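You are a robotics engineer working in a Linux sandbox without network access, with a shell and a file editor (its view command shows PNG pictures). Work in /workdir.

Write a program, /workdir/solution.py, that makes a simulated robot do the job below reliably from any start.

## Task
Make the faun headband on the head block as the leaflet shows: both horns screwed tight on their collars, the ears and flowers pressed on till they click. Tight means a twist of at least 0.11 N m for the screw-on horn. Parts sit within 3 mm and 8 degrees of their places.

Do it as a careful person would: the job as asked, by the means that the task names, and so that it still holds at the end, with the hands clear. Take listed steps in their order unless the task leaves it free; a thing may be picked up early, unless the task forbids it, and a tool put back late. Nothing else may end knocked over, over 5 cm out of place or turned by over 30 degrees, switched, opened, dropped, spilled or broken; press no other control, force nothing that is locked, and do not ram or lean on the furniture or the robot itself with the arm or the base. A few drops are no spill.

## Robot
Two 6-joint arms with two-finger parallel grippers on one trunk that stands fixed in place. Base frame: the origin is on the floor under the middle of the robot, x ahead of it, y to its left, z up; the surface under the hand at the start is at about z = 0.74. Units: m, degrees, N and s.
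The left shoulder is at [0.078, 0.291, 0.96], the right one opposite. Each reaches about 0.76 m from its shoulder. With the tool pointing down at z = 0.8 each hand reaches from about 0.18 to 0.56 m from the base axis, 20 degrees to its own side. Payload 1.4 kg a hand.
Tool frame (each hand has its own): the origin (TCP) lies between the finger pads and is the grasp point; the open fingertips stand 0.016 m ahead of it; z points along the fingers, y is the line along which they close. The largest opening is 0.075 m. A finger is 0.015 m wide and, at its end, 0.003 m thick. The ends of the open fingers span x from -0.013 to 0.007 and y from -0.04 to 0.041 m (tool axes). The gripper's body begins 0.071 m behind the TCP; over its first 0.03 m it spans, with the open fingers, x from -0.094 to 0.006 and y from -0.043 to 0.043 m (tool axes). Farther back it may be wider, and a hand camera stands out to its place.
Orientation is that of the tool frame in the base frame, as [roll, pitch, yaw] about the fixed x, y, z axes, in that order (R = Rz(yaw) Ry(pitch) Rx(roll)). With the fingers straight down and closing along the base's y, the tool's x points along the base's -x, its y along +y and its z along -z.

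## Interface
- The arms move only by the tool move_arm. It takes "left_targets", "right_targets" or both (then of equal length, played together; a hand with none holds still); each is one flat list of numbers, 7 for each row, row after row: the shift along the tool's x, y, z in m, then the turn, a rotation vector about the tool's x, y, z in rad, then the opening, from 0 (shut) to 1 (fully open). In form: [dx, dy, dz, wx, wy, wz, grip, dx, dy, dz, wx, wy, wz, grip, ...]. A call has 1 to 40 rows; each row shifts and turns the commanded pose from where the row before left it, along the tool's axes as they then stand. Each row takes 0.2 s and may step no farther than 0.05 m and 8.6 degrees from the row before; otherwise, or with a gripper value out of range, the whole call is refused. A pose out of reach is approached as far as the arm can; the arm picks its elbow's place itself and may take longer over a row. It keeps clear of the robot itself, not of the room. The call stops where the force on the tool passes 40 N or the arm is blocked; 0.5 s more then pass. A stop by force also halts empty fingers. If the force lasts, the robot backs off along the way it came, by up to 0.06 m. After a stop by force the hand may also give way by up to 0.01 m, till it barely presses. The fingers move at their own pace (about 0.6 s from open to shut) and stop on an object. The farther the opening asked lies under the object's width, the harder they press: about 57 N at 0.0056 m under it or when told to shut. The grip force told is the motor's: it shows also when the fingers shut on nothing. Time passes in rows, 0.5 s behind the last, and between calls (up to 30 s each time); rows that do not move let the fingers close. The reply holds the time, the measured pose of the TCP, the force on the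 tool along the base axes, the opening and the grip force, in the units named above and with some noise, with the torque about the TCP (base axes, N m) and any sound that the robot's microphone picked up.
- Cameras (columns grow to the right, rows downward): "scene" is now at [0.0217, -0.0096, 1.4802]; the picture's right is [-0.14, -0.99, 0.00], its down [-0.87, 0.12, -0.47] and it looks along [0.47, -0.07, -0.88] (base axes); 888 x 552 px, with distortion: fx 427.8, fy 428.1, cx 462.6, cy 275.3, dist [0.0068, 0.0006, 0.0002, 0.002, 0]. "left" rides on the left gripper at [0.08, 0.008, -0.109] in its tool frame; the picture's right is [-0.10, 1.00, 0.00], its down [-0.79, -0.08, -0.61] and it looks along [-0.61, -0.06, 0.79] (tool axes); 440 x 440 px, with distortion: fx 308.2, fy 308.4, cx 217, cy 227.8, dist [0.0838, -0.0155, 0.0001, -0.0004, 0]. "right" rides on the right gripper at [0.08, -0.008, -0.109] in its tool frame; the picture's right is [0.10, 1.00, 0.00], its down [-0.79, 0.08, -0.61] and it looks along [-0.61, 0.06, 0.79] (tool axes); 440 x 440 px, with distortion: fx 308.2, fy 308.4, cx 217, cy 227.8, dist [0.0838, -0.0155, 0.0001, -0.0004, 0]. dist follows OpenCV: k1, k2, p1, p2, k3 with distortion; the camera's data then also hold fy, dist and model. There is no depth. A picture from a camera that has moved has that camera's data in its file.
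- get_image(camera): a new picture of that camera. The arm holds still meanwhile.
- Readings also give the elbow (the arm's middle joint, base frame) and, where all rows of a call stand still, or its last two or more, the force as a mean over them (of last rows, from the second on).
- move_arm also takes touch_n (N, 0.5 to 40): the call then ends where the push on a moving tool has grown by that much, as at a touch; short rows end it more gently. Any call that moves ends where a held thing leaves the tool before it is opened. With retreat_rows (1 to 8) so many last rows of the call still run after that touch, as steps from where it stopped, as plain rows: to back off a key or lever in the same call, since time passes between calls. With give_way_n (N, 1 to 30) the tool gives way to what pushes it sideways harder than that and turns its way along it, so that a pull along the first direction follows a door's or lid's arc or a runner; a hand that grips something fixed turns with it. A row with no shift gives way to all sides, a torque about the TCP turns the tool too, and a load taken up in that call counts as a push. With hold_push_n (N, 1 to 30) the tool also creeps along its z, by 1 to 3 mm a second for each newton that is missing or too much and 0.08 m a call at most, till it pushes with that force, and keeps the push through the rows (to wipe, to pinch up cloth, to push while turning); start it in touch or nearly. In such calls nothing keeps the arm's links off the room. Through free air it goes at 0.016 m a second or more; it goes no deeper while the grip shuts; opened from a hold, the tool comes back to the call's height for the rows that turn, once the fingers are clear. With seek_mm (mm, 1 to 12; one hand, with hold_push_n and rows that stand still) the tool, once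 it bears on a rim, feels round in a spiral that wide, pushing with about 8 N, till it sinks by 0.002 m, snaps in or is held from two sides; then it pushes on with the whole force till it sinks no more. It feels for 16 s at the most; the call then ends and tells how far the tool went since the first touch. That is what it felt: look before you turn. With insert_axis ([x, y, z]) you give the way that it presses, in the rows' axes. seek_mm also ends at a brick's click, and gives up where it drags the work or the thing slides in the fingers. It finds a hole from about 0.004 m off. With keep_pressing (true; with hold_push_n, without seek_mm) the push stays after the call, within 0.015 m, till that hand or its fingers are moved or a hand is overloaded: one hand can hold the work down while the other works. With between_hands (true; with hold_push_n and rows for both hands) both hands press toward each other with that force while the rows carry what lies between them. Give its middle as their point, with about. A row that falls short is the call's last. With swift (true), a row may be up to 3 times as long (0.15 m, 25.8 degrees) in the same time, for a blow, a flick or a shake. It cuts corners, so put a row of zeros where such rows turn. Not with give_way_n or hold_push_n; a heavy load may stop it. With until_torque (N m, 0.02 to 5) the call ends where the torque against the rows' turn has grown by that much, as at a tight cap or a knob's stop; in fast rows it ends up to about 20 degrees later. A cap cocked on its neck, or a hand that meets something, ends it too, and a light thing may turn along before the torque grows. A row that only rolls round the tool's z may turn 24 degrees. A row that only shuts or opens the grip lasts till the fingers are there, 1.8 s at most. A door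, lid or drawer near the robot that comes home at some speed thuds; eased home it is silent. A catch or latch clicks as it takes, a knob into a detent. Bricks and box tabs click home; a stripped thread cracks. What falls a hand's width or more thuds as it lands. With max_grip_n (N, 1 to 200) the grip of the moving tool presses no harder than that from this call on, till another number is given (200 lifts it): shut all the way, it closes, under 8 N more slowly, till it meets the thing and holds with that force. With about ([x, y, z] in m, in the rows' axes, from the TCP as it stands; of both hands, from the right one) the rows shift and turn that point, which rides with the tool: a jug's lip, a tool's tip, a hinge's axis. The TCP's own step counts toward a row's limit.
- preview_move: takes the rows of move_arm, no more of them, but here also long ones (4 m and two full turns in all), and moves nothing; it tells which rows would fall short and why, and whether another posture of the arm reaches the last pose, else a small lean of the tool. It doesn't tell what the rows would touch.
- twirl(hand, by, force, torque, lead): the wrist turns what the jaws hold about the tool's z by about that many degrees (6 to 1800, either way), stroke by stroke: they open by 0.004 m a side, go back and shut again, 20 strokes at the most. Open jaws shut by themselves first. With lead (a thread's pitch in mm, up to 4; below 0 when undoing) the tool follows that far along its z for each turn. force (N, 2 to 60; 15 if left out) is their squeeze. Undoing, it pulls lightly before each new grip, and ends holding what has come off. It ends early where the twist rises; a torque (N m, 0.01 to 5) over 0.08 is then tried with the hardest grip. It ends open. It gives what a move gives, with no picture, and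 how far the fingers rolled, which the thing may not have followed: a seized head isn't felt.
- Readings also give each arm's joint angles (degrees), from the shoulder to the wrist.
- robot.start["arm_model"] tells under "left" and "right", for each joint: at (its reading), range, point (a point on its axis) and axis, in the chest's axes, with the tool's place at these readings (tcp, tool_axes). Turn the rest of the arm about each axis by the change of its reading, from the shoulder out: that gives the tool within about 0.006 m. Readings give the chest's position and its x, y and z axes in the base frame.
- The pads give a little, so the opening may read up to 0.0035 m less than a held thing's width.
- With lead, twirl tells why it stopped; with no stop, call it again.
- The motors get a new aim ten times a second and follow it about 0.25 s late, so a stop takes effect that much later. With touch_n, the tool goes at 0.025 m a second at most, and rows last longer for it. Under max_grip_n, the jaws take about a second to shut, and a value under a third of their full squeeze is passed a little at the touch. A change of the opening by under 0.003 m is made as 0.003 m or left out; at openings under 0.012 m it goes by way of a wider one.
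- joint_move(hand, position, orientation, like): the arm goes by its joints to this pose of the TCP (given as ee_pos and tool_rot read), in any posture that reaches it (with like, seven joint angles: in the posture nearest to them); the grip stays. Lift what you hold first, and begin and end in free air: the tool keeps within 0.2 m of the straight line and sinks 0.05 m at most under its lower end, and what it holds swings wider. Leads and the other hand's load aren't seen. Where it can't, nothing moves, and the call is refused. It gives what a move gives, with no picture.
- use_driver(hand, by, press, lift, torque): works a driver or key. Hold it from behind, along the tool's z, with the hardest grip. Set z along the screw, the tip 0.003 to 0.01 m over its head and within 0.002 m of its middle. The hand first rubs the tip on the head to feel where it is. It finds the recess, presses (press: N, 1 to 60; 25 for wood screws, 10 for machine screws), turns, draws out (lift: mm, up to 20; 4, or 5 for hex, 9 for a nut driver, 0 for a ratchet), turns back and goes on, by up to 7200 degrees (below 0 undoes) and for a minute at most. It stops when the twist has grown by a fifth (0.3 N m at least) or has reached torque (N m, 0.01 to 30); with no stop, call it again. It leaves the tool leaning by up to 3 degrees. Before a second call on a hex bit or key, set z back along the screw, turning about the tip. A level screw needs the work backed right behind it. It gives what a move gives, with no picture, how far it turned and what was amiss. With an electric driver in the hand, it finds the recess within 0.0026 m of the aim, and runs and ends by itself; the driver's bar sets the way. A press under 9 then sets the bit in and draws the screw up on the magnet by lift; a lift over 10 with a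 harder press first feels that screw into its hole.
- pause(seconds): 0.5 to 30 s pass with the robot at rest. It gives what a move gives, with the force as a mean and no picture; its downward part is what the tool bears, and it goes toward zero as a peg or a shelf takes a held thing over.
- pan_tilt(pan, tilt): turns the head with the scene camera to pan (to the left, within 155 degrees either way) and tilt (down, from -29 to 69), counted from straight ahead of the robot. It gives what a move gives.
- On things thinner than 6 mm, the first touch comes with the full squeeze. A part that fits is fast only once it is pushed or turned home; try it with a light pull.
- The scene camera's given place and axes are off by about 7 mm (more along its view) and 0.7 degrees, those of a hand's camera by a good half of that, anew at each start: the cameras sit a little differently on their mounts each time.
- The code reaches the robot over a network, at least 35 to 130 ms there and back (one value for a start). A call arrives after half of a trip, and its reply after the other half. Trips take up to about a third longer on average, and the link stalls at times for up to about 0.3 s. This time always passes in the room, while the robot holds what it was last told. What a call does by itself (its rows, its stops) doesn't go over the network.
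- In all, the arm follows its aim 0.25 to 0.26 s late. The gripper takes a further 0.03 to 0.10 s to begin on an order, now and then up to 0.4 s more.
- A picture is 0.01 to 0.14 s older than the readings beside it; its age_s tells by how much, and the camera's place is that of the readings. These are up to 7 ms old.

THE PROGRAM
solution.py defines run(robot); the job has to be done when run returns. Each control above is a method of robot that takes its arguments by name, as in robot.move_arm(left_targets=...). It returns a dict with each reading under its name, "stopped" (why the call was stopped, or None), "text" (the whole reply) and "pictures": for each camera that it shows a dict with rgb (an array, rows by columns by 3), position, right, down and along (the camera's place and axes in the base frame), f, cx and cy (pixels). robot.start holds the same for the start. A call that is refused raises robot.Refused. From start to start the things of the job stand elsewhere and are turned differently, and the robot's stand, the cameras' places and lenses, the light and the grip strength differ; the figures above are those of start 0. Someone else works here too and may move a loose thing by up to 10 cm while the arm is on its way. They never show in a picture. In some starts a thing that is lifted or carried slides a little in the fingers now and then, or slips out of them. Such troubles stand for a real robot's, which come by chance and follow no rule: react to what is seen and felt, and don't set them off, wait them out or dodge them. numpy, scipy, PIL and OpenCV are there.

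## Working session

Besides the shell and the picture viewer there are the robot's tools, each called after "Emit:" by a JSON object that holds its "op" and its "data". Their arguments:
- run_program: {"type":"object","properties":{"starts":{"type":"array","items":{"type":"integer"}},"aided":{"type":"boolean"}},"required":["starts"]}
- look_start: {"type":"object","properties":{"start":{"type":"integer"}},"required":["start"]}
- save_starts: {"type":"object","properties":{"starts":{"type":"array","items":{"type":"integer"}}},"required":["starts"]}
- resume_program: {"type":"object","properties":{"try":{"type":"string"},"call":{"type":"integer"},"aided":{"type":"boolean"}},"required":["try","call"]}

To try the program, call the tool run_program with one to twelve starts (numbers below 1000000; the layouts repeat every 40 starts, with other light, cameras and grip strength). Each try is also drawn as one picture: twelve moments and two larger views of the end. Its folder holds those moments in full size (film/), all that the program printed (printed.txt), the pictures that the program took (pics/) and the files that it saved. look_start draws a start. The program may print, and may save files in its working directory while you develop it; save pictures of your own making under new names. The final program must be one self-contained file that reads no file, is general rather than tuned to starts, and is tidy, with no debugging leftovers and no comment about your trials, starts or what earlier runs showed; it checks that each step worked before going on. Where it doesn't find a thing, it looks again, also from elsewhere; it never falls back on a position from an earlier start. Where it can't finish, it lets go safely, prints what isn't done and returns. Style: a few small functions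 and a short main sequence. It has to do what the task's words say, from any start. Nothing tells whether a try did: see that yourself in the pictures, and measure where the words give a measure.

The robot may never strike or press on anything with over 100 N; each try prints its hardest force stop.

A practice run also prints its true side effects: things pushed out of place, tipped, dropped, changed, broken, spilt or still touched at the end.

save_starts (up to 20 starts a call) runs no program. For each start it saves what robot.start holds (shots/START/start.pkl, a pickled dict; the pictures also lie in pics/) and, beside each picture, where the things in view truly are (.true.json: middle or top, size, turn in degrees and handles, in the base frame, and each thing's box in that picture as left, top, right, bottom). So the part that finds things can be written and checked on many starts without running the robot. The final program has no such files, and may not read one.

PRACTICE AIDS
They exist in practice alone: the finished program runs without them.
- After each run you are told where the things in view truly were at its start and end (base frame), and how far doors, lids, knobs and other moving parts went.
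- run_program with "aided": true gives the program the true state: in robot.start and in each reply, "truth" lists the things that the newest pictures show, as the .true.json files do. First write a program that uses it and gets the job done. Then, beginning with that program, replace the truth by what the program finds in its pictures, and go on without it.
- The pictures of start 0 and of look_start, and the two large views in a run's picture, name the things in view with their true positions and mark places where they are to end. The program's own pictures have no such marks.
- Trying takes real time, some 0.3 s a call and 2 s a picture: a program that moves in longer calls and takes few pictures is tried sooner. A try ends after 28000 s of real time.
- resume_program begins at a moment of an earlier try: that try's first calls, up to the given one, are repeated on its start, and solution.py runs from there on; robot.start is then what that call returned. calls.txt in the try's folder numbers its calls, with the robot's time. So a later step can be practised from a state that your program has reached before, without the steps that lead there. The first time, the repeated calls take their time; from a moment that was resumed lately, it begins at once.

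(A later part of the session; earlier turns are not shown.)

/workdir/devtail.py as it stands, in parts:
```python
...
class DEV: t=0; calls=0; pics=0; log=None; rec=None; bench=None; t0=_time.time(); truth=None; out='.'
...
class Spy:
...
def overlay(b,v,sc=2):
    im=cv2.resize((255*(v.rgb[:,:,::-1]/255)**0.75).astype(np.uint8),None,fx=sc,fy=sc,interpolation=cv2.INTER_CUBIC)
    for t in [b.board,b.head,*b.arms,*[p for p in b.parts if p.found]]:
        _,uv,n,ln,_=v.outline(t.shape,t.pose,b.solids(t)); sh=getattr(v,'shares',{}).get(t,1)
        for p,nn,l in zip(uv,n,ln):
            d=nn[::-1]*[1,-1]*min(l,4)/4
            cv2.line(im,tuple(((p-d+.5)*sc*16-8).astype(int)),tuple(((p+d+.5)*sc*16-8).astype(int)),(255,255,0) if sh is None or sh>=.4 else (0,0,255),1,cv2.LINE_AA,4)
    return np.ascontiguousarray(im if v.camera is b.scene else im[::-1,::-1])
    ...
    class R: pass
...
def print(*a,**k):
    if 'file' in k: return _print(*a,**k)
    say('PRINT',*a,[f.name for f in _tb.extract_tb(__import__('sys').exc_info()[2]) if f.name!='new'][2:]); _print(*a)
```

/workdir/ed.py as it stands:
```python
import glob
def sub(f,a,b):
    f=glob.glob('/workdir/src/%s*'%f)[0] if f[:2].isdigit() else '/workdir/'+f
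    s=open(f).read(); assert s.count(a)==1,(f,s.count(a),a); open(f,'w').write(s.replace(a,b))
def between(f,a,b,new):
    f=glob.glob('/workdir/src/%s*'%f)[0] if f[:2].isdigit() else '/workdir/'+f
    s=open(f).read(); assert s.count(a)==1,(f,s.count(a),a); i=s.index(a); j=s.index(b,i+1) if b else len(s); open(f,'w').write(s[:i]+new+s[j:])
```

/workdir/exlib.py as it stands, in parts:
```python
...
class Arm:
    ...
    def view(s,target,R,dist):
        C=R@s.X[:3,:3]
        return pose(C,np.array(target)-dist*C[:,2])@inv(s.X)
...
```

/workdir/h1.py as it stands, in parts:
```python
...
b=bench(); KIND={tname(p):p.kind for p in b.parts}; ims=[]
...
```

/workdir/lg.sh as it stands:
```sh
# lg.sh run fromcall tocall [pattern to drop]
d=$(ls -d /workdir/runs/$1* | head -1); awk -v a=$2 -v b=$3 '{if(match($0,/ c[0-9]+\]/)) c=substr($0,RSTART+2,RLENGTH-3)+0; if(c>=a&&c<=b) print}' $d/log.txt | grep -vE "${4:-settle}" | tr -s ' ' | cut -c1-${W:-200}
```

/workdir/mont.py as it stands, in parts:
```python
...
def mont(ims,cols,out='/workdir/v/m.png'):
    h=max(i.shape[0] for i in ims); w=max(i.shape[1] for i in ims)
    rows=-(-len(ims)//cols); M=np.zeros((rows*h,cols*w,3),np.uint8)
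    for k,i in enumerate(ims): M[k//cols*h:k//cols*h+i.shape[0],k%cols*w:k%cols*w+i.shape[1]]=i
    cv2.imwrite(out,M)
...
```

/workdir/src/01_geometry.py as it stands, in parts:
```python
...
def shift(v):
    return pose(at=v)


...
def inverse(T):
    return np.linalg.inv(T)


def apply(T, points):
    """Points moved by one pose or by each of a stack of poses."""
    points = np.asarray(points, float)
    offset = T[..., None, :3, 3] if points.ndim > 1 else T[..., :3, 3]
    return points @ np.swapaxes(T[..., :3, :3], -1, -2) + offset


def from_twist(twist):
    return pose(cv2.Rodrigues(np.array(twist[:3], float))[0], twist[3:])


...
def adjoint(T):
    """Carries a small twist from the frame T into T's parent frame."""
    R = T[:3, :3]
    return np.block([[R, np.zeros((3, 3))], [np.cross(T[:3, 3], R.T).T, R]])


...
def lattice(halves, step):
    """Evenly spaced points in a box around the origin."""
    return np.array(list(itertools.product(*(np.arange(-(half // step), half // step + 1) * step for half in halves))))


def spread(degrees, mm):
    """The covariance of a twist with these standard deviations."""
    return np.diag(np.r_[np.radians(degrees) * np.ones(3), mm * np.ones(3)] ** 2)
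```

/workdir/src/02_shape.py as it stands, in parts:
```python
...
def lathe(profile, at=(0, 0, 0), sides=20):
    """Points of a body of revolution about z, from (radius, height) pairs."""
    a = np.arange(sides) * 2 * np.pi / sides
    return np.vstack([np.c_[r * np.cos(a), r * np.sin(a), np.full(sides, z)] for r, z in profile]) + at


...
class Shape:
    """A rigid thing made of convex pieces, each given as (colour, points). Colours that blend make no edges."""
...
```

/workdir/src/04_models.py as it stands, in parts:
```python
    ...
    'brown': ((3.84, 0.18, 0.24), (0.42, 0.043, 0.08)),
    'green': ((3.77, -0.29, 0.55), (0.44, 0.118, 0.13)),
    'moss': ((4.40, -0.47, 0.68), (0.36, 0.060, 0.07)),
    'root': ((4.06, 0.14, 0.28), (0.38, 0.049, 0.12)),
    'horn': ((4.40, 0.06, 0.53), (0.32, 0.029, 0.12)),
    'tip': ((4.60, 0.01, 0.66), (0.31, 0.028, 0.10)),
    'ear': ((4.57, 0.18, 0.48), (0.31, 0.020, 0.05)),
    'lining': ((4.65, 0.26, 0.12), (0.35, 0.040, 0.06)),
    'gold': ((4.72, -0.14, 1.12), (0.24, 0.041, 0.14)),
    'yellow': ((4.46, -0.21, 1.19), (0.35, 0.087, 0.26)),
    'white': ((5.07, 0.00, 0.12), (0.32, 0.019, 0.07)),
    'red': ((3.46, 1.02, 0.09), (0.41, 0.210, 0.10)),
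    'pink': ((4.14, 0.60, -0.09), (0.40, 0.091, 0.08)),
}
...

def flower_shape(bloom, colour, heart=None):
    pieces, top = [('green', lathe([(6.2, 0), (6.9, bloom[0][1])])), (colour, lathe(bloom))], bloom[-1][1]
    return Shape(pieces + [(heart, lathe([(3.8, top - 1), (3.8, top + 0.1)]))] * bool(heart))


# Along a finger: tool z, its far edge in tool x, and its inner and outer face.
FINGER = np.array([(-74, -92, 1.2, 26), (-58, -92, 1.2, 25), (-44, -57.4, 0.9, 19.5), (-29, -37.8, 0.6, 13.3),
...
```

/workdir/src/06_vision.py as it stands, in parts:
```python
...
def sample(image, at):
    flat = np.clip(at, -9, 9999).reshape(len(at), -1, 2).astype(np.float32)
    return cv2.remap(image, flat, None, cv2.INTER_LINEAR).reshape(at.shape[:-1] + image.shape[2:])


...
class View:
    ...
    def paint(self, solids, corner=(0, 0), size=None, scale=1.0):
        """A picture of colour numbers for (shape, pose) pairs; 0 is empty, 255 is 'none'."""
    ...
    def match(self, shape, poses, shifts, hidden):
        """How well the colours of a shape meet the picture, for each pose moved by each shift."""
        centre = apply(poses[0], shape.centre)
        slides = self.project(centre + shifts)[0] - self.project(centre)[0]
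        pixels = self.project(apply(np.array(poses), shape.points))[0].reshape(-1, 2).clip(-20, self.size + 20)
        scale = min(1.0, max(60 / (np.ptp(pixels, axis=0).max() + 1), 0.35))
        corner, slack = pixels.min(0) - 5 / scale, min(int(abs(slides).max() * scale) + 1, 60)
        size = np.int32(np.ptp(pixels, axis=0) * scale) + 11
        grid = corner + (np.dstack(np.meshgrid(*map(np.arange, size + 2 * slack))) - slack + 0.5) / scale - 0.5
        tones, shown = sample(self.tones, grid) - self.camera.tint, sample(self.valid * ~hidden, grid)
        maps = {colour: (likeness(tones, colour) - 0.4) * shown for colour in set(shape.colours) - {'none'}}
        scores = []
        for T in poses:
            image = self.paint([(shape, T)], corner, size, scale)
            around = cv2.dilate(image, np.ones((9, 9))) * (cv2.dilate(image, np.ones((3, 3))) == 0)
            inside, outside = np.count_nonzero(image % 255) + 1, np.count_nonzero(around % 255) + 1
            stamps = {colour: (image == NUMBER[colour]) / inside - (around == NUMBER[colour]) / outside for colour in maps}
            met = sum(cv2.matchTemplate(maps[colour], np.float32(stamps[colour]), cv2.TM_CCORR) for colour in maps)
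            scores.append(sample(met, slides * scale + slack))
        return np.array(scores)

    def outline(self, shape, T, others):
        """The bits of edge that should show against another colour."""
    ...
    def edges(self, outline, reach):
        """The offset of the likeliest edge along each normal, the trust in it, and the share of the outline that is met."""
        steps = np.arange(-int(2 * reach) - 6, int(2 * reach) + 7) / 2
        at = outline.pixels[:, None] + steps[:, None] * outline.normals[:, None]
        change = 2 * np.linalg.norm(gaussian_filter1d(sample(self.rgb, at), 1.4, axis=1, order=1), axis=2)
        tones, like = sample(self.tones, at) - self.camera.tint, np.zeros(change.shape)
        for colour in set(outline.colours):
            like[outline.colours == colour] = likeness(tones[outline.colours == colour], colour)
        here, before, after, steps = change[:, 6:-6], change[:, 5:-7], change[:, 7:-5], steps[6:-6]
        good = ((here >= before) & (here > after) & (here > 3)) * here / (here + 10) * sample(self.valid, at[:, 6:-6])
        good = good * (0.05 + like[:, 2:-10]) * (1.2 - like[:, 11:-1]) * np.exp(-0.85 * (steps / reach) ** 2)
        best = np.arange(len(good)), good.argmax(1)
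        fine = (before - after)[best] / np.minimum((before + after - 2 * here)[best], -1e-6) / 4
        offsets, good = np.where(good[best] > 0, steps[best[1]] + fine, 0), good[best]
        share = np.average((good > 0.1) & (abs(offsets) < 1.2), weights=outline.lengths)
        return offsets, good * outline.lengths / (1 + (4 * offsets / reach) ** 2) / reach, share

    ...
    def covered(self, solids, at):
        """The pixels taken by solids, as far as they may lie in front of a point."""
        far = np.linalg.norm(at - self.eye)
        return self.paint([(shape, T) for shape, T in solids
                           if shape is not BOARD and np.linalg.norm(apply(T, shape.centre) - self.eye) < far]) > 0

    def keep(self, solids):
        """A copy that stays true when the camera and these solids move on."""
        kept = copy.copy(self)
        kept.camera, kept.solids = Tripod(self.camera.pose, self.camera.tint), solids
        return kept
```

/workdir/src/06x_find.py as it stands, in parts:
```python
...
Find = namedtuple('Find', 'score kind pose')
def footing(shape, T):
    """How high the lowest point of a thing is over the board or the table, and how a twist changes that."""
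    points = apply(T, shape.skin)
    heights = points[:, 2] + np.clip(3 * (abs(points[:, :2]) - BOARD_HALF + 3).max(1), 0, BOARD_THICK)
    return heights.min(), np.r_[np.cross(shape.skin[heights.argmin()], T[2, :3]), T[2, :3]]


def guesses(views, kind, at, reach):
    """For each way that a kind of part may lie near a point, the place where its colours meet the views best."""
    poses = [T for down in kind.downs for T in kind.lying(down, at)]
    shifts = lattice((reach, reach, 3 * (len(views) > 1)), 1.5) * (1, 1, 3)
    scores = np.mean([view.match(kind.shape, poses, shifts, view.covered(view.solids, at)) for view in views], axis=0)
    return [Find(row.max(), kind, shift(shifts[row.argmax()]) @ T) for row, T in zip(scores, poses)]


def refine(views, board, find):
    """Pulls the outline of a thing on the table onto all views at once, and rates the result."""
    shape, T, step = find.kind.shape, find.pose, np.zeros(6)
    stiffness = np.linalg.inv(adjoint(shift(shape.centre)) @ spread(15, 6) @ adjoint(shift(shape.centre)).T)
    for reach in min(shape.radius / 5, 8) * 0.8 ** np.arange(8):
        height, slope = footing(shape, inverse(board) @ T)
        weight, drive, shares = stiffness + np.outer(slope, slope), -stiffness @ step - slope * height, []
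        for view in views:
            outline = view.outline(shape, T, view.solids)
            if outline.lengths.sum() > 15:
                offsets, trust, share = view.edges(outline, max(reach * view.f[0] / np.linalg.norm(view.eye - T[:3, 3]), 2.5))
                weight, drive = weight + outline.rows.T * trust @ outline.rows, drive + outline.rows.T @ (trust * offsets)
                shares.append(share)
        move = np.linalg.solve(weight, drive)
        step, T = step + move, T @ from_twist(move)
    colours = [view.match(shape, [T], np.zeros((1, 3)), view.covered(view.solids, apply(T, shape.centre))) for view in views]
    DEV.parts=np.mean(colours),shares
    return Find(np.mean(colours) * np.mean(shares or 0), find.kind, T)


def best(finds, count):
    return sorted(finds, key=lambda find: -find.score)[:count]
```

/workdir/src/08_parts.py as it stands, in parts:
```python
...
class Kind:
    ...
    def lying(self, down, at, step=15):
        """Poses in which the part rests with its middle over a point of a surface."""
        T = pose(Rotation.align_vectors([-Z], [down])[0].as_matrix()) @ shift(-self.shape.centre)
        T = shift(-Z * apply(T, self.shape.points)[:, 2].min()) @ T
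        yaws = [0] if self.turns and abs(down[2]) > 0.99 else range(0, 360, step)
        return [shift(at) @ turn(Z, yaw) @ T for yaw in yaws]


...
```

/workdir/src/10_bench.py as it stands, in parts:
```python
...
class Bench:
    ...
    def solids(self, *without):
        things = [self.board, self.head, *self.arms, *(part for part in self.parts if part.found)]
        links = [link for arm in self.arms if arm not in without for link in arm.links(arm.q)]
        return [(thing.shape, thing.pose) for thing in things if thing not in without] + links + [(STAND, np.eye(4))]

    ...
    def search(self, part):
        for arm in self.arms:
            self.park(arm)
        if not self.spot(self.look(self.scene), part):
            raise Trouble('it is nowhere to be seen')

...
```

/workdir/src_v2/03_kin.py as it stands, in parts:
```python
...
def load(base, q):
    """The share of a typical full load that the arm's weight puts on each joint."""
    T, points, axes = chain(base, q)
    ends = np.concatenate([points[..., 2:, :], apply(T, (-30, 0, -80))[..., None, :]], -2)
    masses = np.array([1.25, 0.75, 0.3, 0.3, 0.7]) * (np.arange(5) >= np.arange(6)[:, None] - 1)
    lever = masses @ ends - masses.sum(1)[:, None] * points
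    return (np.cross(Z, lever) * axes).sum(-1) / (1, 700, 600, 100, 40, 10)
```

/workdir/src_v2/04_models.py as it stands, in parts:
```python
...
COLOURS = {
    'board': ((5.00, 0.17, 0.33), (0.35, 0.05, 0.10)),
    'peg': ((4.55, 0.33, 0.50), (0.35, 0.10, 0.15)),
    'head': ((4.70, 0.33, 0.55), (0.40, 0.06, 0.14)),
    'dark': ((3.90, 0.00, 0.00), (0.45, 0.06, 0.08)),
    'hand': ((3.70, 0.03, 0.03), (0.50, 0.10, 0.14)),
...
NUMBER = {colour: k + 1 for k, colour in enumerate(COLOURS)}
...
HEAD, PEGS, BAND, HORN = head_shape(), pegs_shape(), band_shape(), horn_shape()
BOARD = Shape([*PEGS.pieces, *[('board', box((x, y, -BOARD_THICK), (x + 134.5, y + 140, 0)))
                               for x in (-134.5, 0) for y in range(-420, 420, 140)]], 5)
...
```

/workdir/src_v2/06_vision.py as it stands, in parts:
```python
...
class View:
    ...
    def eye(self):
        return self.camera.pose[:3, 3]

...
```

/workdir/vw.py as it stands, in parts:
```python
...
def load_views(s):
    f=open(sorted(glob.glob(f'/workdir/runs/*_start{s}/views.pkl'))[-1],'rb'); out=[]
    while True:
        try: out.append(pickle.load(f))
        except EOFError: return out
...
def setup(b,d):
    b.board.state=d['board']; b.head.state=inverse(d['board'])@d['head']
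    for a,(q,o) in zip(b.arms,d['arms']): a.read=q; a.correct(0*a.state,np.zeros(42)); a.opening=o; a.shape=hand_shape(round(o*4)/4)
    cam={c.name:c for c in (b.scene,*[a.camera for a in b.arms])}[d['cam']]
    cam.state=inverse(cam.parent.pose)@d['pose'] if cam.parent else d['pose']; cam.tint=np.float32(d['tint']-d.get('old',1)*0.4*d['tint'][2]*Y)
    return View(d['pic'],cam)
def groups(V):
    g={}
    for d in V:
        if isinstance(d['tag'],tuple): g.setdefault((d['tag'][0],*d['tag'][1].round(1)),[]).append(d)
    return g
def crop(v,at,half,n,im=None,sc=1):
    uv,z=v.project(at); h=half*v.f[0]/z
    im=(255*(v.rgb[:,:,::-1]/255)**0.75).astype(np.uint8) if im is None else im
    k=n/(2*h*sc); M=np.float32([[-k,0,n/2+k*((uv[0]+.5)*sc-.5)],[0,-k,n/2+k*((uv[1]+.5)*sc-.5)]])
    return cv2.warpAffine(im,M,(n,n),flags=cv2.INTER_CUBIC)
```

View /workdir/v/m.png

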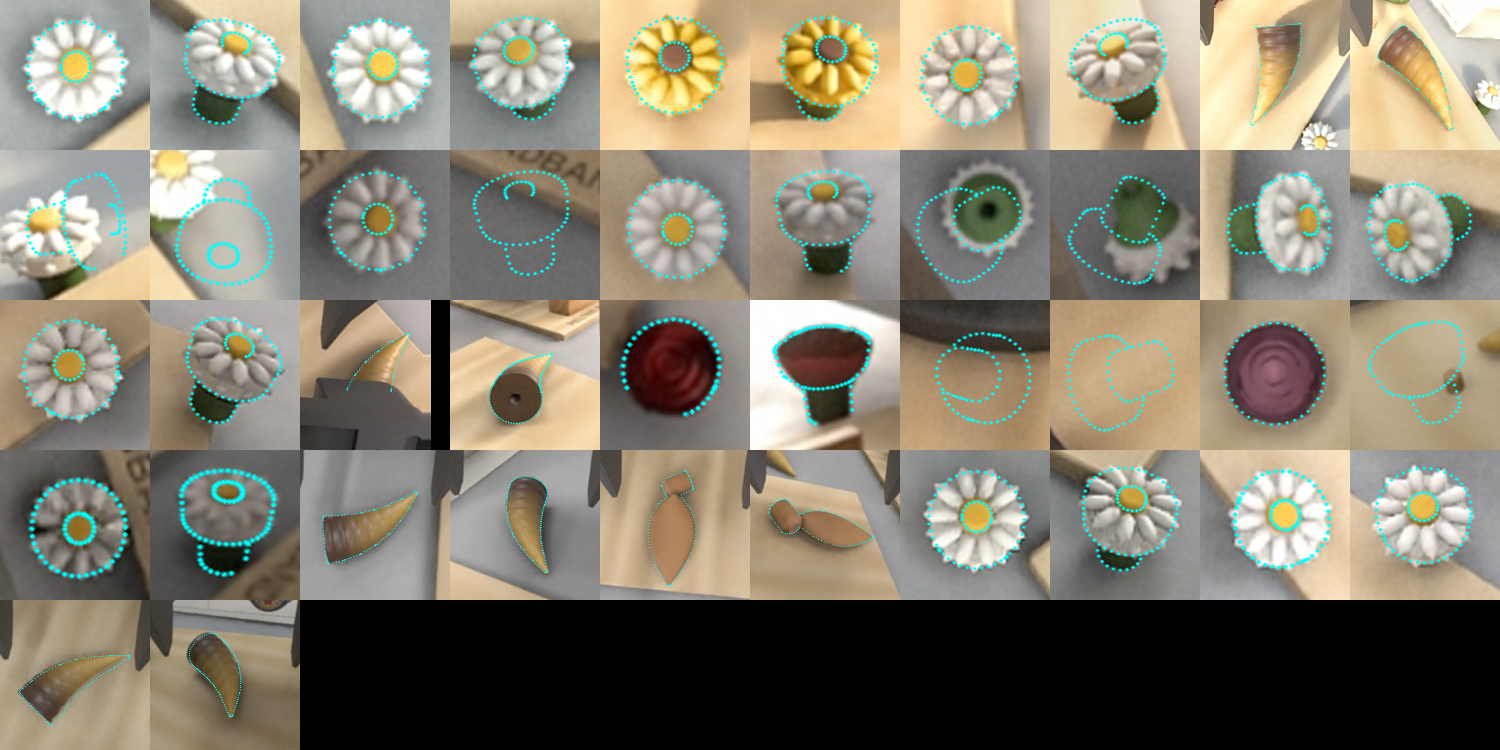

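```bash
cd /workdir && cat > col2.py <<'E'
from h1 import *
S=[]; rng=np.random.default_rng(0)
for s in sorted({k[0] for k in FITS}):
    V=load_views(s); good=[(KIND[k[1]].shape,T) for k,(T,sc) in FITS.items() if k[0]==s and sc>=0.22]
    for d in V:
        v=setup(b,d); whole=v.paint(b.solids()+good); rgb=cv2.GaussianBlur(v.rgb,(0,0),.8); got={}
        near=v.paint([(BOARD,b.board.pose),(HEAD,b.head.pose)]+[g for g in good if d['cam']=='scene' or np.linalg.norm(g[1][:3,3]-v.eye)<330])
        for c in COLOURS:
            px=rgb[(cv2.erode(np.uint8((whole==NUMBER[c])&(near==whole)),np.ones((3,3)))>0)&(v.valid>0)]
            if len(px)>(3000 if c=='board' else 8): got[c]=px[rng.integers(len(px),size=200 if c=='board' else 40)]
        if 'board' in got: S.append((d['cam'],got))
pickle.dump(S,open('rgbs.pkl','wb'))
E
TH=0.3 python h1.py 0 12 headband; python col2.py; cat > col3.py <<'E'
import pickle,numpy as np
np.set_printoptions(precision=3,suppress=True,linewidth=200)
S=pickle.load(open('rgbs.pkl','rb'))
def stats(o,a,K,cams=('left','right')):
    def tone(p): r,g,b=(np.log(p+o)-a*np.log((K-p)/K)).T; return np.c_[(r+g+b)/3,r-1.4*g+.4*b,g-b]
    B=np.median([np.median(tone(g['board']),0) for c,g in S],0); R={}
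    for cam,g in S:
        if cam in cams:
            t=np.median(tone(g['board']),0)-B
            for c,p in g.items(): R.setdefault(c,[]).append(tone(p)-t)
    out={}
    for c,x in R.items(): lo,m,hi=np.percentile(np.vstack(x),[5,50,95],axis=0); out[c]=m,(hi-lo)/3.29
    return out
if __name__=='__main__':
  for o,a,K in [(8,0,290),(2,0,290),(16,0,290),(8,.15,290),(8,.3,290),(8,.5,290),(8,.15,265),(8,.3,265),(4,.3,275),(8,.8,330)]:
    r=stats(o,a,K); v=np.array([np.sqrt(r[c][1][1]*r[c][1][2])/np.linalg.norm(r[c][0][1:]) for c in 'board head moss ear tip gold yellow red pink root'.split()]); print(o,a,K,v,np.exp(np.log(v).mean()).round(4))
E
python col3.py
```

```text
0 0.44
1 0.58
2 0.45
3 0.42
4 0.46
5 0.52
6 vine headband rank0 g0.59 s0.57 c0.61 [0.95 0.94] [-6.1  3.7 -0.3] tilt 1.0 0 2.1s
6
7 vine headband rank0 g0.45 s0.47 c0.51 [0.92 0.91] [-3.4  6.  -0.9] tilt 0.0 0 2.5s
7
8 0.52
9 0.55
10 vine headband rank0 g0.53 s0.53 c0.57 [0.91 0.95] [-7.8  1.7 -0.3] tilt 0.0 0 2.2s
10
11 0.52
8 0 290 [0.063 0.094 0.18  0.058 0.09  0.127 0.139 0.168 0.208 0.32 ] 0.1272
2 0 290 [0.064 0.094 0.183 0.061 0.092 0.131 0.16  0.191 0.227 0.328] 0.134
16 0 290 [0.062 0.096 0.178 0.059 0.09  0.125 0.125 0.162 0.198 0.315] 0.1245
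8 0.15 290 [0.06  0.091 0.176 0.057 0.084 0.113 0.131 0.166 0.199 0.313] 0.1214
8 0.3 290 [0.07  0.103 0.177 0.068 0.085 0.108 0.126 0.167 0.196 0.315] 0.1263
8 0.5 290 [0.086 0.125 0.182 0.085 0.095 0.109 0.122 0.17  0.2   0.328] 0.1371
8 0.15 265 [0.071 0.099 0.177 0.064 0.087 0.111 0.131 0.167 0.195 0.319] 0.1263
8 0.3 265 [0.097 0.128 0.182 0.084 0.103 0.123 0.129 0.17  0.198 0.339] 0.1429
4 0.3 275 [0.08  0.112 0.179 0.075 0.092 0.113 0.136 0.176 0.201 0.328] 0.1349
8 0.8 330 [0.078 0.122 0.182 0.086 0.089 0.103 0.117 0.17  0.203 0.317] 0.1333
```

```bash
cd /workdir && python - <<'E'
from col3 import *
np.set_printoptions(precision=2)
h,s=stats(8,0,290),stats(8,0,290,('scene',))
for c in h: print(c,*h[c],*s.get(c,()))
from ed import *
sub('04',"((4.72, -0.14, 1.12), (0.24, 0.041, 0.14))","((4.75, -0.13, 1.05), (0.38, 0.060, 0.24))")
sub('06',"""            inside, outside = np.count_nonzero(image % 255) + 1, np.count_nonzero(around % 255) + 1
            stamps = {colour: (image == NUMBER[colour]) / inside - (around == NUMBER[colour]) / outside for colour in maps}
            met = sum(cv2.matchTemplate(maps[colour], np.float32(stamps[colour]), cv2.TM_CCORR) for colour in maps)
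            scores.append(sample(met, slides * scale + slack))
""","""            met, total = 0, 0
            for colour, like in maps.items():
                inside, outside = image == NUMBER[colour], around == NUMBER[colour]
                stamp = inside / (inside.sum() + 1) - outside / (outside.sum() + 0.2 * inside.sum() + 1)
                weight = (inside.sum() + 1e-6) ** 0.4
                met, total = met + cv2.matchTemplate(like, np.float32(weight * stamp), cv2.TM_CCORR), total + weight
            scores.append(sample(met, slides * scale + slack) / total)
""")
between('06x',"def guesses(","def refine",'''def best(finds, count):
    return sorted(finds, key=lambda find: -find.score)[:count]


def guesses(views, kind, at, reach):
    """For each side that a part may lie on, the poses near a point in which its colours meet the views best."""
    shifts, finds = lattice((reach, reach, 3 * (len(views) > 1)), 1.5) * (1, 1, 3), []
    hidden = [view.covered(view.solids, at) for view in views]
    for down in kind.downs:
        poses = kind.lying(down, at)
        scores = np.mean([view.match(kind.shape, poses, shifts, mask) for view, mask in zip(views, hidden)], axis=0)
        finds += best([Find(row.max(), kind, shift(shifts[row.argmax()]) @ T) for row, T in zip(scores, poses)], 2)
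    return finds


''')
s=open('src/06x_find.py').read(); open('src/06x_find.py','w').write(s[:s.rindex('\n\ndef best(')])
sub('h1.py',"15),6)","15),10)")
E
TH=0.3 python h1.py 0 12 horn,ear,collar,rose,daisy,sunf | grep rank
```

```text
board [5.07 0.04 0.28] [0.16 0.01 0.03] [5.07 0.04 0.28] [0.16 0.01 0.03]
peg [4.57 0.12 0.41] [0.32 0.03 0.08] [4.5  0.11 0.42] [0.3  0.02 0.07]
head [4.69 0.12 0.43] [0.31 0.02 0.08] [4.89 0.11 0.42] [0.22 0.02 0.06]
dark [3.93 0.03 0.06] [0.39 0.04 0.13] [3.85 0.03 0.06] [0.26 0.03 0.07]
pink [ 4.23  0.61 -0.14] [0.4  0.16 0.11] [ 4.27  0.55 -0.1 ] [0.28 0.19 0.13]
green [ 3.98 -0.27  0.48] [0.47 0.16 0.15] [ 4.37 -0.15  0.37] [0.25 0.08 0.12]
moss [ 4.56 -0.46  0.62] [0.3  0.16 0.12] [ 4.63 -0.45  0.62] [0.17 0.11 0.11]
red [3.54 1.03 0.05] [0.41 0.32 0.09] [3.72 0.85 0.07] [0.49 0.34 0.1 ]
root [4.16 0.14 0.24] [0.32 0.06 0.14] [4.23 0.14 0.25] [0.31 0.05 0.1 ]
horn [4.49 0.06 0.48] [0.28 0.03 0.12] [4.56 0.06 0.46] [0.3  0.02 0.11]
tip [4.66 0.02 0.6 ] [0.28 0.03 0.11] [4.73 0.02 0.54] [0.27 0.02 0.12]
ear [4.64 0.18 0.43] [0.26 0.02 0.04] [4.66 0.18 0.43] [0.17 0.04 0.05]
gold [ 4.79 -0.12  1.03] [0.19 0.06 0.28] [4.94 0.02 0.37] [0.13 0.02 0.12]
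yellow [ 4.6  -0.22  1.17] [0.28 0.09 0.3 ] [ 4.66 -0.15  0.94] [0.12 0.07 0.37]
white [5.1  0.01 0.07] [0.24 0.02 0.06] [5.19 0.02 0.1 ] [0.18 0.02 0.07]
brown [3.93 0.19 0.21] [0.3  0.05 0.08] [4.02 0.19 0.21] [0.31 0.06 0.07]
steel [4.7  0.02 0.07] [0.45 0.09 0.12] [4.78 0.04 0.05] [0.35 0.07 0.06]
lining [4.79 0.18 0.43] [0.09 0.01 0.01]
1 pink rose rank0 g0.39 s0.29 c0.38 [0.67 0.87] [-2.5 -1.2 -1.6] tilt 2.0 0 0.4s
2 yellow sunflower rank0 g0.29 s0.18 c0.30 [0.59 0.63] [-0.7  1.8 -0.5] tilt 1.0 0 0.5s
2 screw-on horn rank4 g0.26 s0.21 c0.26 [0.81 0.8 ] [ 1.6  1.6 -0.9] tilt 96.0 97 1.5s
2 white daisy rank0 g0.17 s0.09 c0.16 [0.34 0.81] [ 1.3  8.6 -0.3] tilt 2.0 0 0.4s
3 white daisy rank0 g0.19 s0.04 c0.15 [0.45 0.06] [-6.  -0.7  0.2] tilt 21.0 0 0.5s
3 white daisy rank1 g0.26 s0.08 c0.26 [0.39 0.23] [-10.7   2.1   1.5] tilt 135.0 180 0.5s
4 yellow sunflower rank0 g0.45 s0.29 c0.46 [0.73 0.54] [-2.  -1.1 -1.2] tilt 176.0 180 0.5s
5 screw-on horn rank0 g0.24 s0.20 c0.25 [0.79 0.85] [-3.   0.6 -1.9] tilt 102.0 103 1.6s
5 red rose rank0 g0.42 s0.40 c0.42 [0.97 0.93] [-6.2 -0.6 -1.3] tilt 3.0 0 0.3s
6 white daisy rank2 g-0.03 s-0.00 c-0.06 [0. 0.] [  5.1 -20.2   1.2] tilt 149.0 0 0.5s
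7 pink rose rank0 g0.32 s0.15 c0.30 [0.97 0.02] [-0.   1.1 -0.3] tilt 5.0 0 0.5s
8 white daisy rank0 g0.31 s0.29 c0.33 [0.97 0.81] [-2.2  0.7 -1.4] tilt 3.0 0 0.4s
8 screw-on horn rank5 g0.68 s0.64 c0.69 [0.91 0.96] [-2.1 -0.3 -6.1] tilt 102.0 97 1.6s
8 right faun ear rank0 g0.72 s0.73 c0.77 [0.94 0.95] [-4.7 -1.1 -4. ] tilt 89.0 90 0.4s
10 screw-on horn rank0 g0.51 s0.24 c0.51 [0.36 0.56] [-4.5 -2.5  1. ] tilt 103.0 103 1.6s
```

```bash
cd /workdir && python - <<'E'
from ed import *
between('04',"def flower_shape(","# Along a finger",'''def flower_shape(bloom, colour, heart=None):
    pieces = [('green', lathe([(6.2, 0), (6.8, 9.5)])), ('green', lathe([(6.8, 9.5), bloom[0]])), (colour, lathe(bloom))]
    return Shape(pieces + [(heart, lathe([(3.8, -1), (3.8, 0.1)], bloom[-1][1] * Z))] * bool(heart))


''')
sub('06',"""        change = 2 * np.linalg.norm(gaussian_filter1d(sample(self.rgb, at), 1.4, axis=1, order=1), axis=2)
""","""        rgb = sample(self.rgb, at)
        change = 300 * np.linalg.norm(gaussian_filter1d(rgb, 1.4, axis=1, order=1), axis=2) / (rgb.mean(2).clip(0, 110) + 30)
""")
sub('04',"((4.46, -0.21, 1.19), (0.35, 0.087, 0.26))","((4.55, -0.19, 1.12), (0.40, 0.100, 0.33))")
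sub('04',"((3.46, 1.02, 0.09), (0.41, 0.210, 0.10))","((3.50, 1.00, 0.10), (0.45, 0.260, 0.10))")
sub('04',"((4.14, 0.60, -0.09), (0.40, 0.091, 0.08))","((4.14, 0.59, -0.08), (0.45, 0.120, 0.09))")
sub('04',"((3.77, -0.29, 0.55), (0.44, 0.118, 0.13))","((3.80, -0.28, 0.53), (0.55, 0.125, 0.14))")
sub('04',"((4.40, -0.47, 0.68), (0.36, 0.060, 0.07))","((4.45, -0.46, 0.67), (0.40, 0.080, 0.10))")
sub('04',"((4.60, 0.01, 0.66), (0.31, 0.028, 0.10))","((4.60, 0.01, 0.66), (0.38, 0.032, 0.11))")
sub('04',"((5.07, 0.00, 0.12), (0.32, 0.019, 0.07))","((5.10, 0.01, 0.12), (0.32, 0.025, 0.07))")
E
TH=0.27 python h1.py 0 12 horn,ear,collar,rose,daisy,sunf | grep rank
```

```text
2 yellow sunflower rank0 g0.29 s0.20 c0.31 [0.61 0.67] [-0.4  1.7 -0.7] tilt 2.0 0 0.5s
2 screw-on horn rank6 g0.27 s0.21 c0.26 [0.76 0.83] [ 1.5  2.  -1. ] tilt 98.0 97 1.6s
2 white daisy rank0 g0.19 s0.10 c0.18 [0.34 0.79] [ 1.1  8.5 -0.1] tilt 3.0 0 0.5s
3 white daisy rank0 g0.19 s0.05 c0.14 [0.48 0.17] [-7.5 -1.7  0.2] tilt 30.0 0 0.6s
3 white daisy rank2 g0.26 s0.17 c0.25 [0.71 0.62] [-5.3  2.6 -1.2] tilt 173.0 180 0.6s
5 screw-on horn rank0 g0.24 s0.22 c0.26 [0.84 0.85] [-3.   0.3 -2. ] tilt 102.0 103 1.6s
5 red rose rank0 g0.46 s0.41 c0.47 [0.91 0.86] [-6.4  0.2 -1.2] tilt 4.0 0 0.4s
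6 white daisy rank0 g-0.00 s-0.00 c-0.01 [0.04 0.11] [ -6.7 -10.7  -1.5] tilt 85.0 0 0.6s
7 pink rose rank1 g0.33 s0.16 c0.33 [0.97 0.02] [ 2.8 -0.6  0.6] tilt 30.0 0 0.5s
8 screw-on horn rank3 g0.68 s0.64 c0.69 [0.92 0.94] [-2.7 -0.9 -5.9] tilt 98.0 97 1.9s
8 right faun ear rank1 g0.72 s0.74 c0.77 [0.94 0.97] [-4.7 -1.1 -4.1] tilt 89.0 90 0.5s
8 red rose rank0 g0.66 s0.63 c0.66 [0.97 0.91] [-4.9 -0.8 -3.6] tilt 0.0 0 0.5s
10 screw-on horn rank0 g0.49 s0.26 c0.50 [0.45 0.58] [-4.4 -2.7  0.9] tilt 103.0 103 1.7s
```

View /workdir/v/m.png

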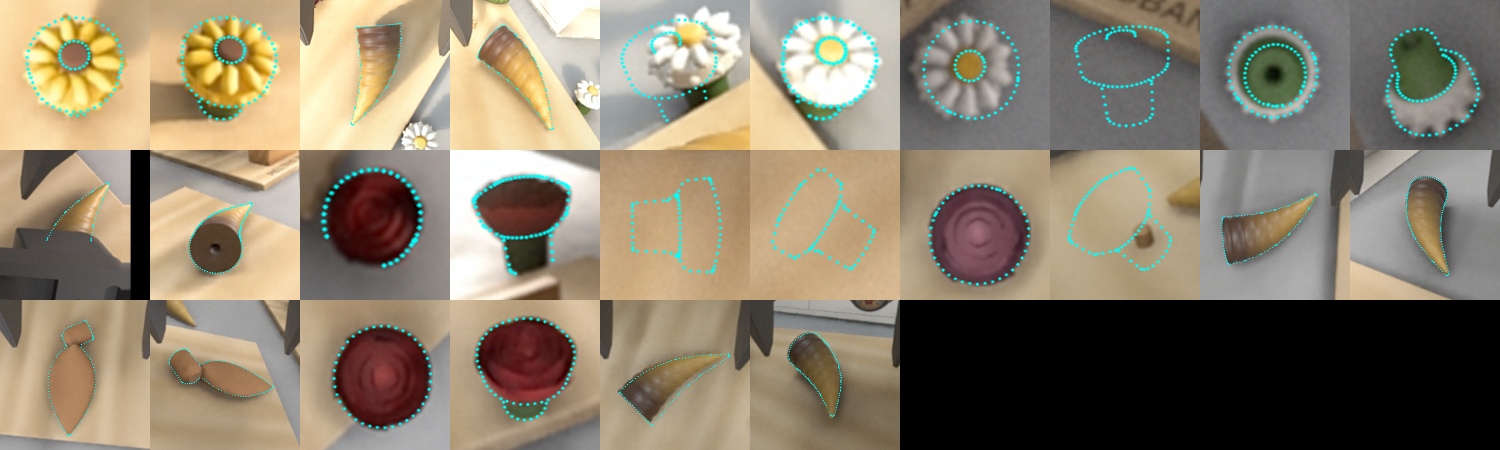

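```bash
cd /workdir && python - <<'E'
from h1 import *
ims=[]
for s,name,y in ((10,'horn',-400),(10,'horn',-188),(2,'daisy',-270)):
    V=load_views(s); g=groups(V); k=min([k for k in g if name in k[0]],key=lambda k:abs(k[2]-y)); T,sc=FITS[(s,*k)]; shape=KIND[k[0]].shape
    if sc>.3: continue
    for d in g[k][:2]:
        v=setup(b,d).keep(b.solids()); print(d['shares'],d['tint'])
        if name=='horn':
            o=v.outline(shape,T,v.solids); off,tr,sh=v.edges(o,2.5)
            im=cv2.resize(v.rgb[:,:,::-1].astype(np.uint8),None,fx=4,fy=4,interpolation=cv2.INTER_CUBIC)
            for p,n,f,t,l in zip(o.pixels,o.normals,off,tr,o.lengths):
                good=t*2.5*(1+(4*f/2.5)**2)/l; cv2.circle(im,tuple(((p+n*f+.5)*64-8).astype(int)),20,(255,255,0) if good>.1 and abs(f)<1.2 else (0,0,255) if good>.1 else (255,0,255),-1,cv2.LINE_AA,4)
            ims.append(crop(v,apply(T,shape.centre),50,380,im,4))
        else:
            v=setup(b,d); ims.append(cv2.resize(overlay(b,v),(380,380),interpolation=cv2.INTER_AREA))
mont(ims,4)
E
```

```text
[np.float64(1.0), np.float64(0.6730817596900565)] [-0.08 -0.05 -0.08]
[np.float64(0.9193400662770955), np.float64(0.886078098938635)] [-0.36 -0.03 -0.05]
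[None, np.float64(1.0)] [ 0.24 -0.01  0.01]Traceback (most recent call last):
  File "<stdin>", line 15, in <module>
  File "<string>", line 1745, in overlay
ValueError: too many values to unpack (expected 5)
```

View /workdir/v/m.png

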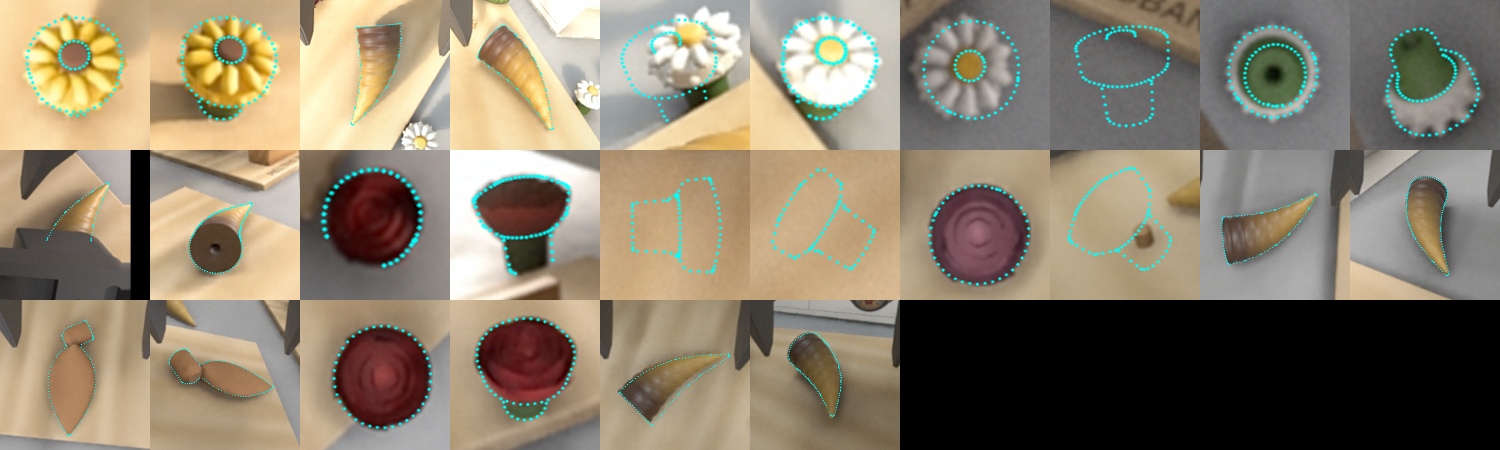

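```bash
cd /workdir && sed -i 's/_,uv,n,ln,_=v.outline/_,uv,n,ln,*_=v.outline/' devtail.py && cat > h2.py <<'E'
from h1 import *
ims=[]
for s,name,y in ((10,'horn',-400),(10,'horn',-188),(2,'daisy',-270)):
    V=load_views(s); g=groups(V); k=min([k for k in g if name in k[0]],key=lambda k:abs(k[2]-y)); T,sc=FITS[(s,*k)]; shape=KIND[k[0]].shape
    if sc>.3: continue
    for d in g[k][:2]:
        v=setup(b,d).keep(b.solids()); print(d['shares'],d['tint'])
        if name=='horn':
            o=v.outline(shape,T,v.solids); off,tr,sh=v.edges(o,2.5)
            im=cv2.resize(v.rgb[:,:,::-1].astype(np.uint8),None,fx=4,fy=4,interpolation=cv2.INTER_CUBIC)
            for p,n,f,t,l in zip(o.pixels,o.normals,off,tr,o.lengths):
                good=t*2.5*(1+(4*f/2.5)**2)/l; cv2.circle(im,tuple(((p+n*f+.5)*64-8).astype(int)),20,(255,255,0) if good>.1 and abs(f)<1.2 else (0,0,255) if good>.1 else (255,0,255),-1,cv2.LINE_AA,4)
            ims.append(crop(v,apply(T,shape.centre),50,380,im,4))
        else:
            v=setup(b,d); ims.append(cv2.resize(overlay(b,v),(380,380),interpolation=cv2.INTER_AREA))
mont(ims,4)
E
python h2.py
```

```text
[np.float64(1.0), np.float64(0.6730817596900565)] [-0.08 -0.05 -0.08]
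[np.float64(0.9193400662770955), np.float64(0.886078098938635)] [-0.36 -0.03 -0.05]
[None, np.float64(1.0)] [ 0.24 -0.01  0.01]
[None, np.float64(0.6227033425298539)] [ 0.32 -0.04 -0.01]
```

View /workdir/v/m.png

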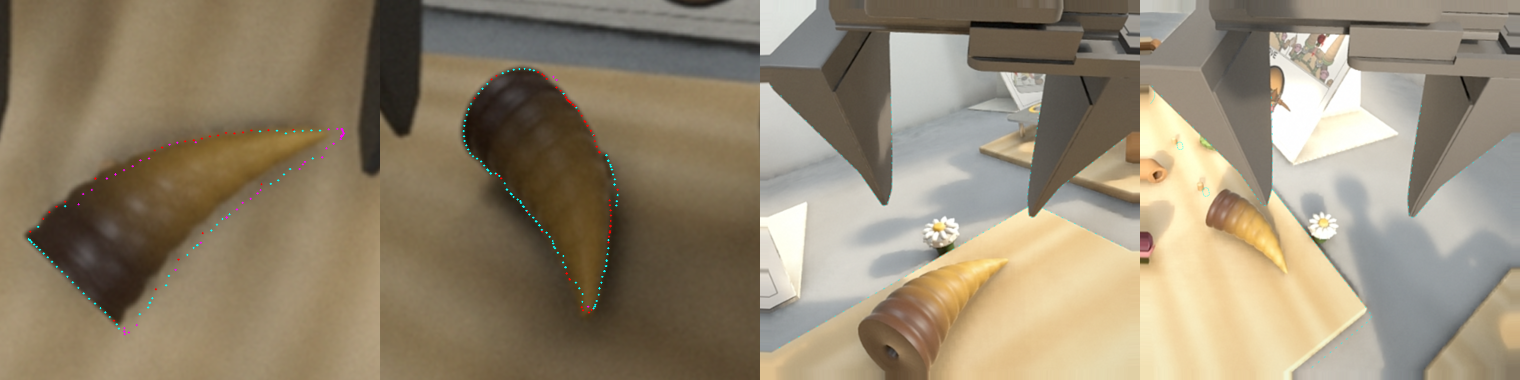

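```bash
cd /workdir && python - <<'E'
import glob,re,numpy as np
for s in range(12):
    o=[]
    for l in open(f'runs/019_start{s}/log.txt'):
        m=re.search(r'pic(\d+) (\w+) fix \[(.*?)\] (.*)',l)
        if m and m[2]!='scene':
            f=np.array(m[3].split(),float); n=int(m[1]); sh=dict(re.findall(r'(head|board):(-?[\d.]+)',m[4]))
            if n>20 and (np.linalg.norm(f[3:])>6 or np.linalg.norm(f[:3])>1.3 or float(sh.get('board',1))<.63): o.append(f"{n}{m[2][0]}:{np.linalg.norm(f[:3]):.1f}/{np.linalg.norm(f[3:]):.0f} h{sh.get('head')} b{sh.get('board')}")
    print(s,' | '.join(o))
E
sh lg.sh 019_start2 92 106 | grep " pic" | cut -c1-130
```

```text
0 
1 
2 34r:1.1/8 hNone b0.82 | 39r:0.8/7 h0.68 b0.90 | 46r:0.4/2 hNone b0.62
3 
4 28l:0.1/1 h0.97 b0.47
5 42r:0.8/7 hNone b0.99
6 28l:0.2/1 h1.00 b0.48
7 
8 22r:1.8/13 hNone b0.84
9 22l:0.2/1 hNone b0.59
10 
11 23l:0.9/6 hNone b0.89 | 28l:0.3/1 h0.96 b0.61
[ 226.3 c93] pic43 right fix [ 0.2 -0. -0. -0.5 -1.1 -1. ] board:0.98 Lcollar:1.00 Rhorn:0.32 Rear:0.88 Rpink rose:0.86 Rdaisy:0.6
[ 231.0 c95] pic44 right fix [-0.1 -0. -0.1 -0.5 -0.2 -0.6] board:0.94 Lcollar:0.96 Rhorn:0.64 Rear:0.93 Rpink rose:0.94 Rdaisy:0.
[ 234.4 c97] pic45 right fix [ 0.1 -0.1 0.2 -1.3 -1.3 -0.4] board:1.00 Rhorn:0.35 Rdaisy:0.70
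[ 239.0 c99] pic46 right fix [ 0.2 -0.1 0.3 1.1 -1.9 -0.7] board:0.62 Lcollar:0.44 Rhorn:0.39 Rear:0.38 Rpink rose:0.11 Rdaisy:0.2
[ 242.6 c101] pic47 right fix [-0.1 0.1 -0. 0.1 0.6 0.1] board:0.83 Rcollar:0.94
[ 246.2 c103] pic48 right fix [ 0.2 -0.2 -0.1 -0.8 -1.1 -0.6] head:0.93 board:0.89 Rcollar:1.00 Lhorn:0.97 Rhorn:0.65 Rpink rose:0
```

```bash
cd /workdir && python - <<'E'
from ed import *
between('06x',"def refine(",None,'''def refine(views, board, find):
    """Pulls the outline of a thing on the table onto all views at once, each of which may be slightly shifted."""
    shape, T, step = find.kind.shape, find.pose, np.zeros(6 + 3 * len(views))
    doubt = adjoint(shift(shape.centre)) @ spread(15, 6) @ adjoint(shift(shape.centre)).T
    stiffness = block_diag(np.linalg.inv(doubt), np.eye(3 * len(views)) / 2)
    for reach in min(shape.radius / 5, 8) * 0.8 ** np.arange(8):
        height, slope = footing(shape, inverse(board) @ T)
        slope = np.r_[slope, 0 * step[6:]]
        weight, drive, shares = stiffness + np.outer(slope, slope), -stiffness @ step - slope * height, []
        places = [shift(aside) @ T for aside in step[6:].reshape(-1, 3)]
        for view, place, own in zip(views, places, np.eye(len(views))):
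            outline = view.outline(shape, place, view.solids)
            if outline.lengths.sum() > 15:
                offsets, trust, share = view.edges(outline, max(reach * view.f[0] / np.linalg.norm(view.eye - T[:3, 3]), 2.5))
                rows = np.c_[outline.rows, np.kron(own, outline.rows[:, 3:] @ T[:3, :3].T)]
                weight, drive = weight + rows.T * trust @ rows, drive + rows.T @ (trust * offsets)
                shares.append(share)
        move = np.linalg.solve(weight, drive)
        step, T = step + move, T @ from_twist(move[:6])
    colours = [view.match(shape, [place], np.zeros((1, 3)), view.covered(view.solids, apply(T, shape.centre)))
               for view, place in zip(views, places)]
    DEV.parts=np.mean(colours),shares
    return Find((np.mean(colours) + 0.2) * min(shares, default=0), find.kind, T)
''')
E
TH=0.36 python h1.py 0 12 horn,ear,collar,rose,daisy,sunf,band | grep rank
```

```text
2 yellow sunflower rank0 g0.29 s0.27 c0.31 [0.54 0.71] [-0.7  1.7  0.1] tilt 3.0 0 0.6s
2 white daisy rank6 g0.19 s0.15 c0.11 [0.49 0.48] [-5.6  4.1 -1.1] tilt 103.0 0 0.5s
3 white daisy rank1 g0.19 s0.05 c0.12 [0.32 0.17] [ -4.7 -11.4  -2.3] tilt 67.0 0 0.6s
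3 white daisy rank2 g0.26 s0.26 c0.24 [0.73 0.59] [-5.2  2.8 -1.8] tilt 173.0 180 0.6s
5 red rose rank0 g0.46 s0.58 c0.47 [0.91 0.87] [-6.5  0.1 -1.5] tilt 5.0 0 0.4s
6 vine headband rank0 g0.48 s0.67 c0.50 [0.95 0.95] [-6.4  3.4 -0.5] tilt 1.0 0 3.9s
6 white daisy rank3 g-0.00 s0.02 c-0.01 [0.22 0.11] [ 6.2 12.8  3.1] tilt 131.0 0 0.8s
7 vine headband rank0 g0.35 s0.55 c0.43 [0.95 0.88] [-2.6  5.5 -0.9] tilt 0.0 0 2.8s
7 pink rose rank7 g0.33 s0.01 c0.04 [0.4  0.05] [ 1.2 -2.2 -0.7] tilt 176.0 0 0.5s
8 screw-on horn rank0 g0.68 s0.84 c0.70 [0.95 0.93] [-2.4 -0.8 -5.6] tilt 96.0 97 1.6s
8 right faun ear rank1 g0.72 s0.91 c0.77 [0.94 0.98] [-4.7 -1.1 -3.6] tilt 89.0 90 0.4s
8 red rose rank0 g0.66 s0.78 c0.67 [1.   0.89] [-4.6 -0.5 -3.9] tilt 1.0 0 0.5s
10 vine headband rank0 g0.43 s0.63 c0.48 [0.93 0.96] [-7.9  1.6 -0.4] tilt 0.0 0 2.3s
```

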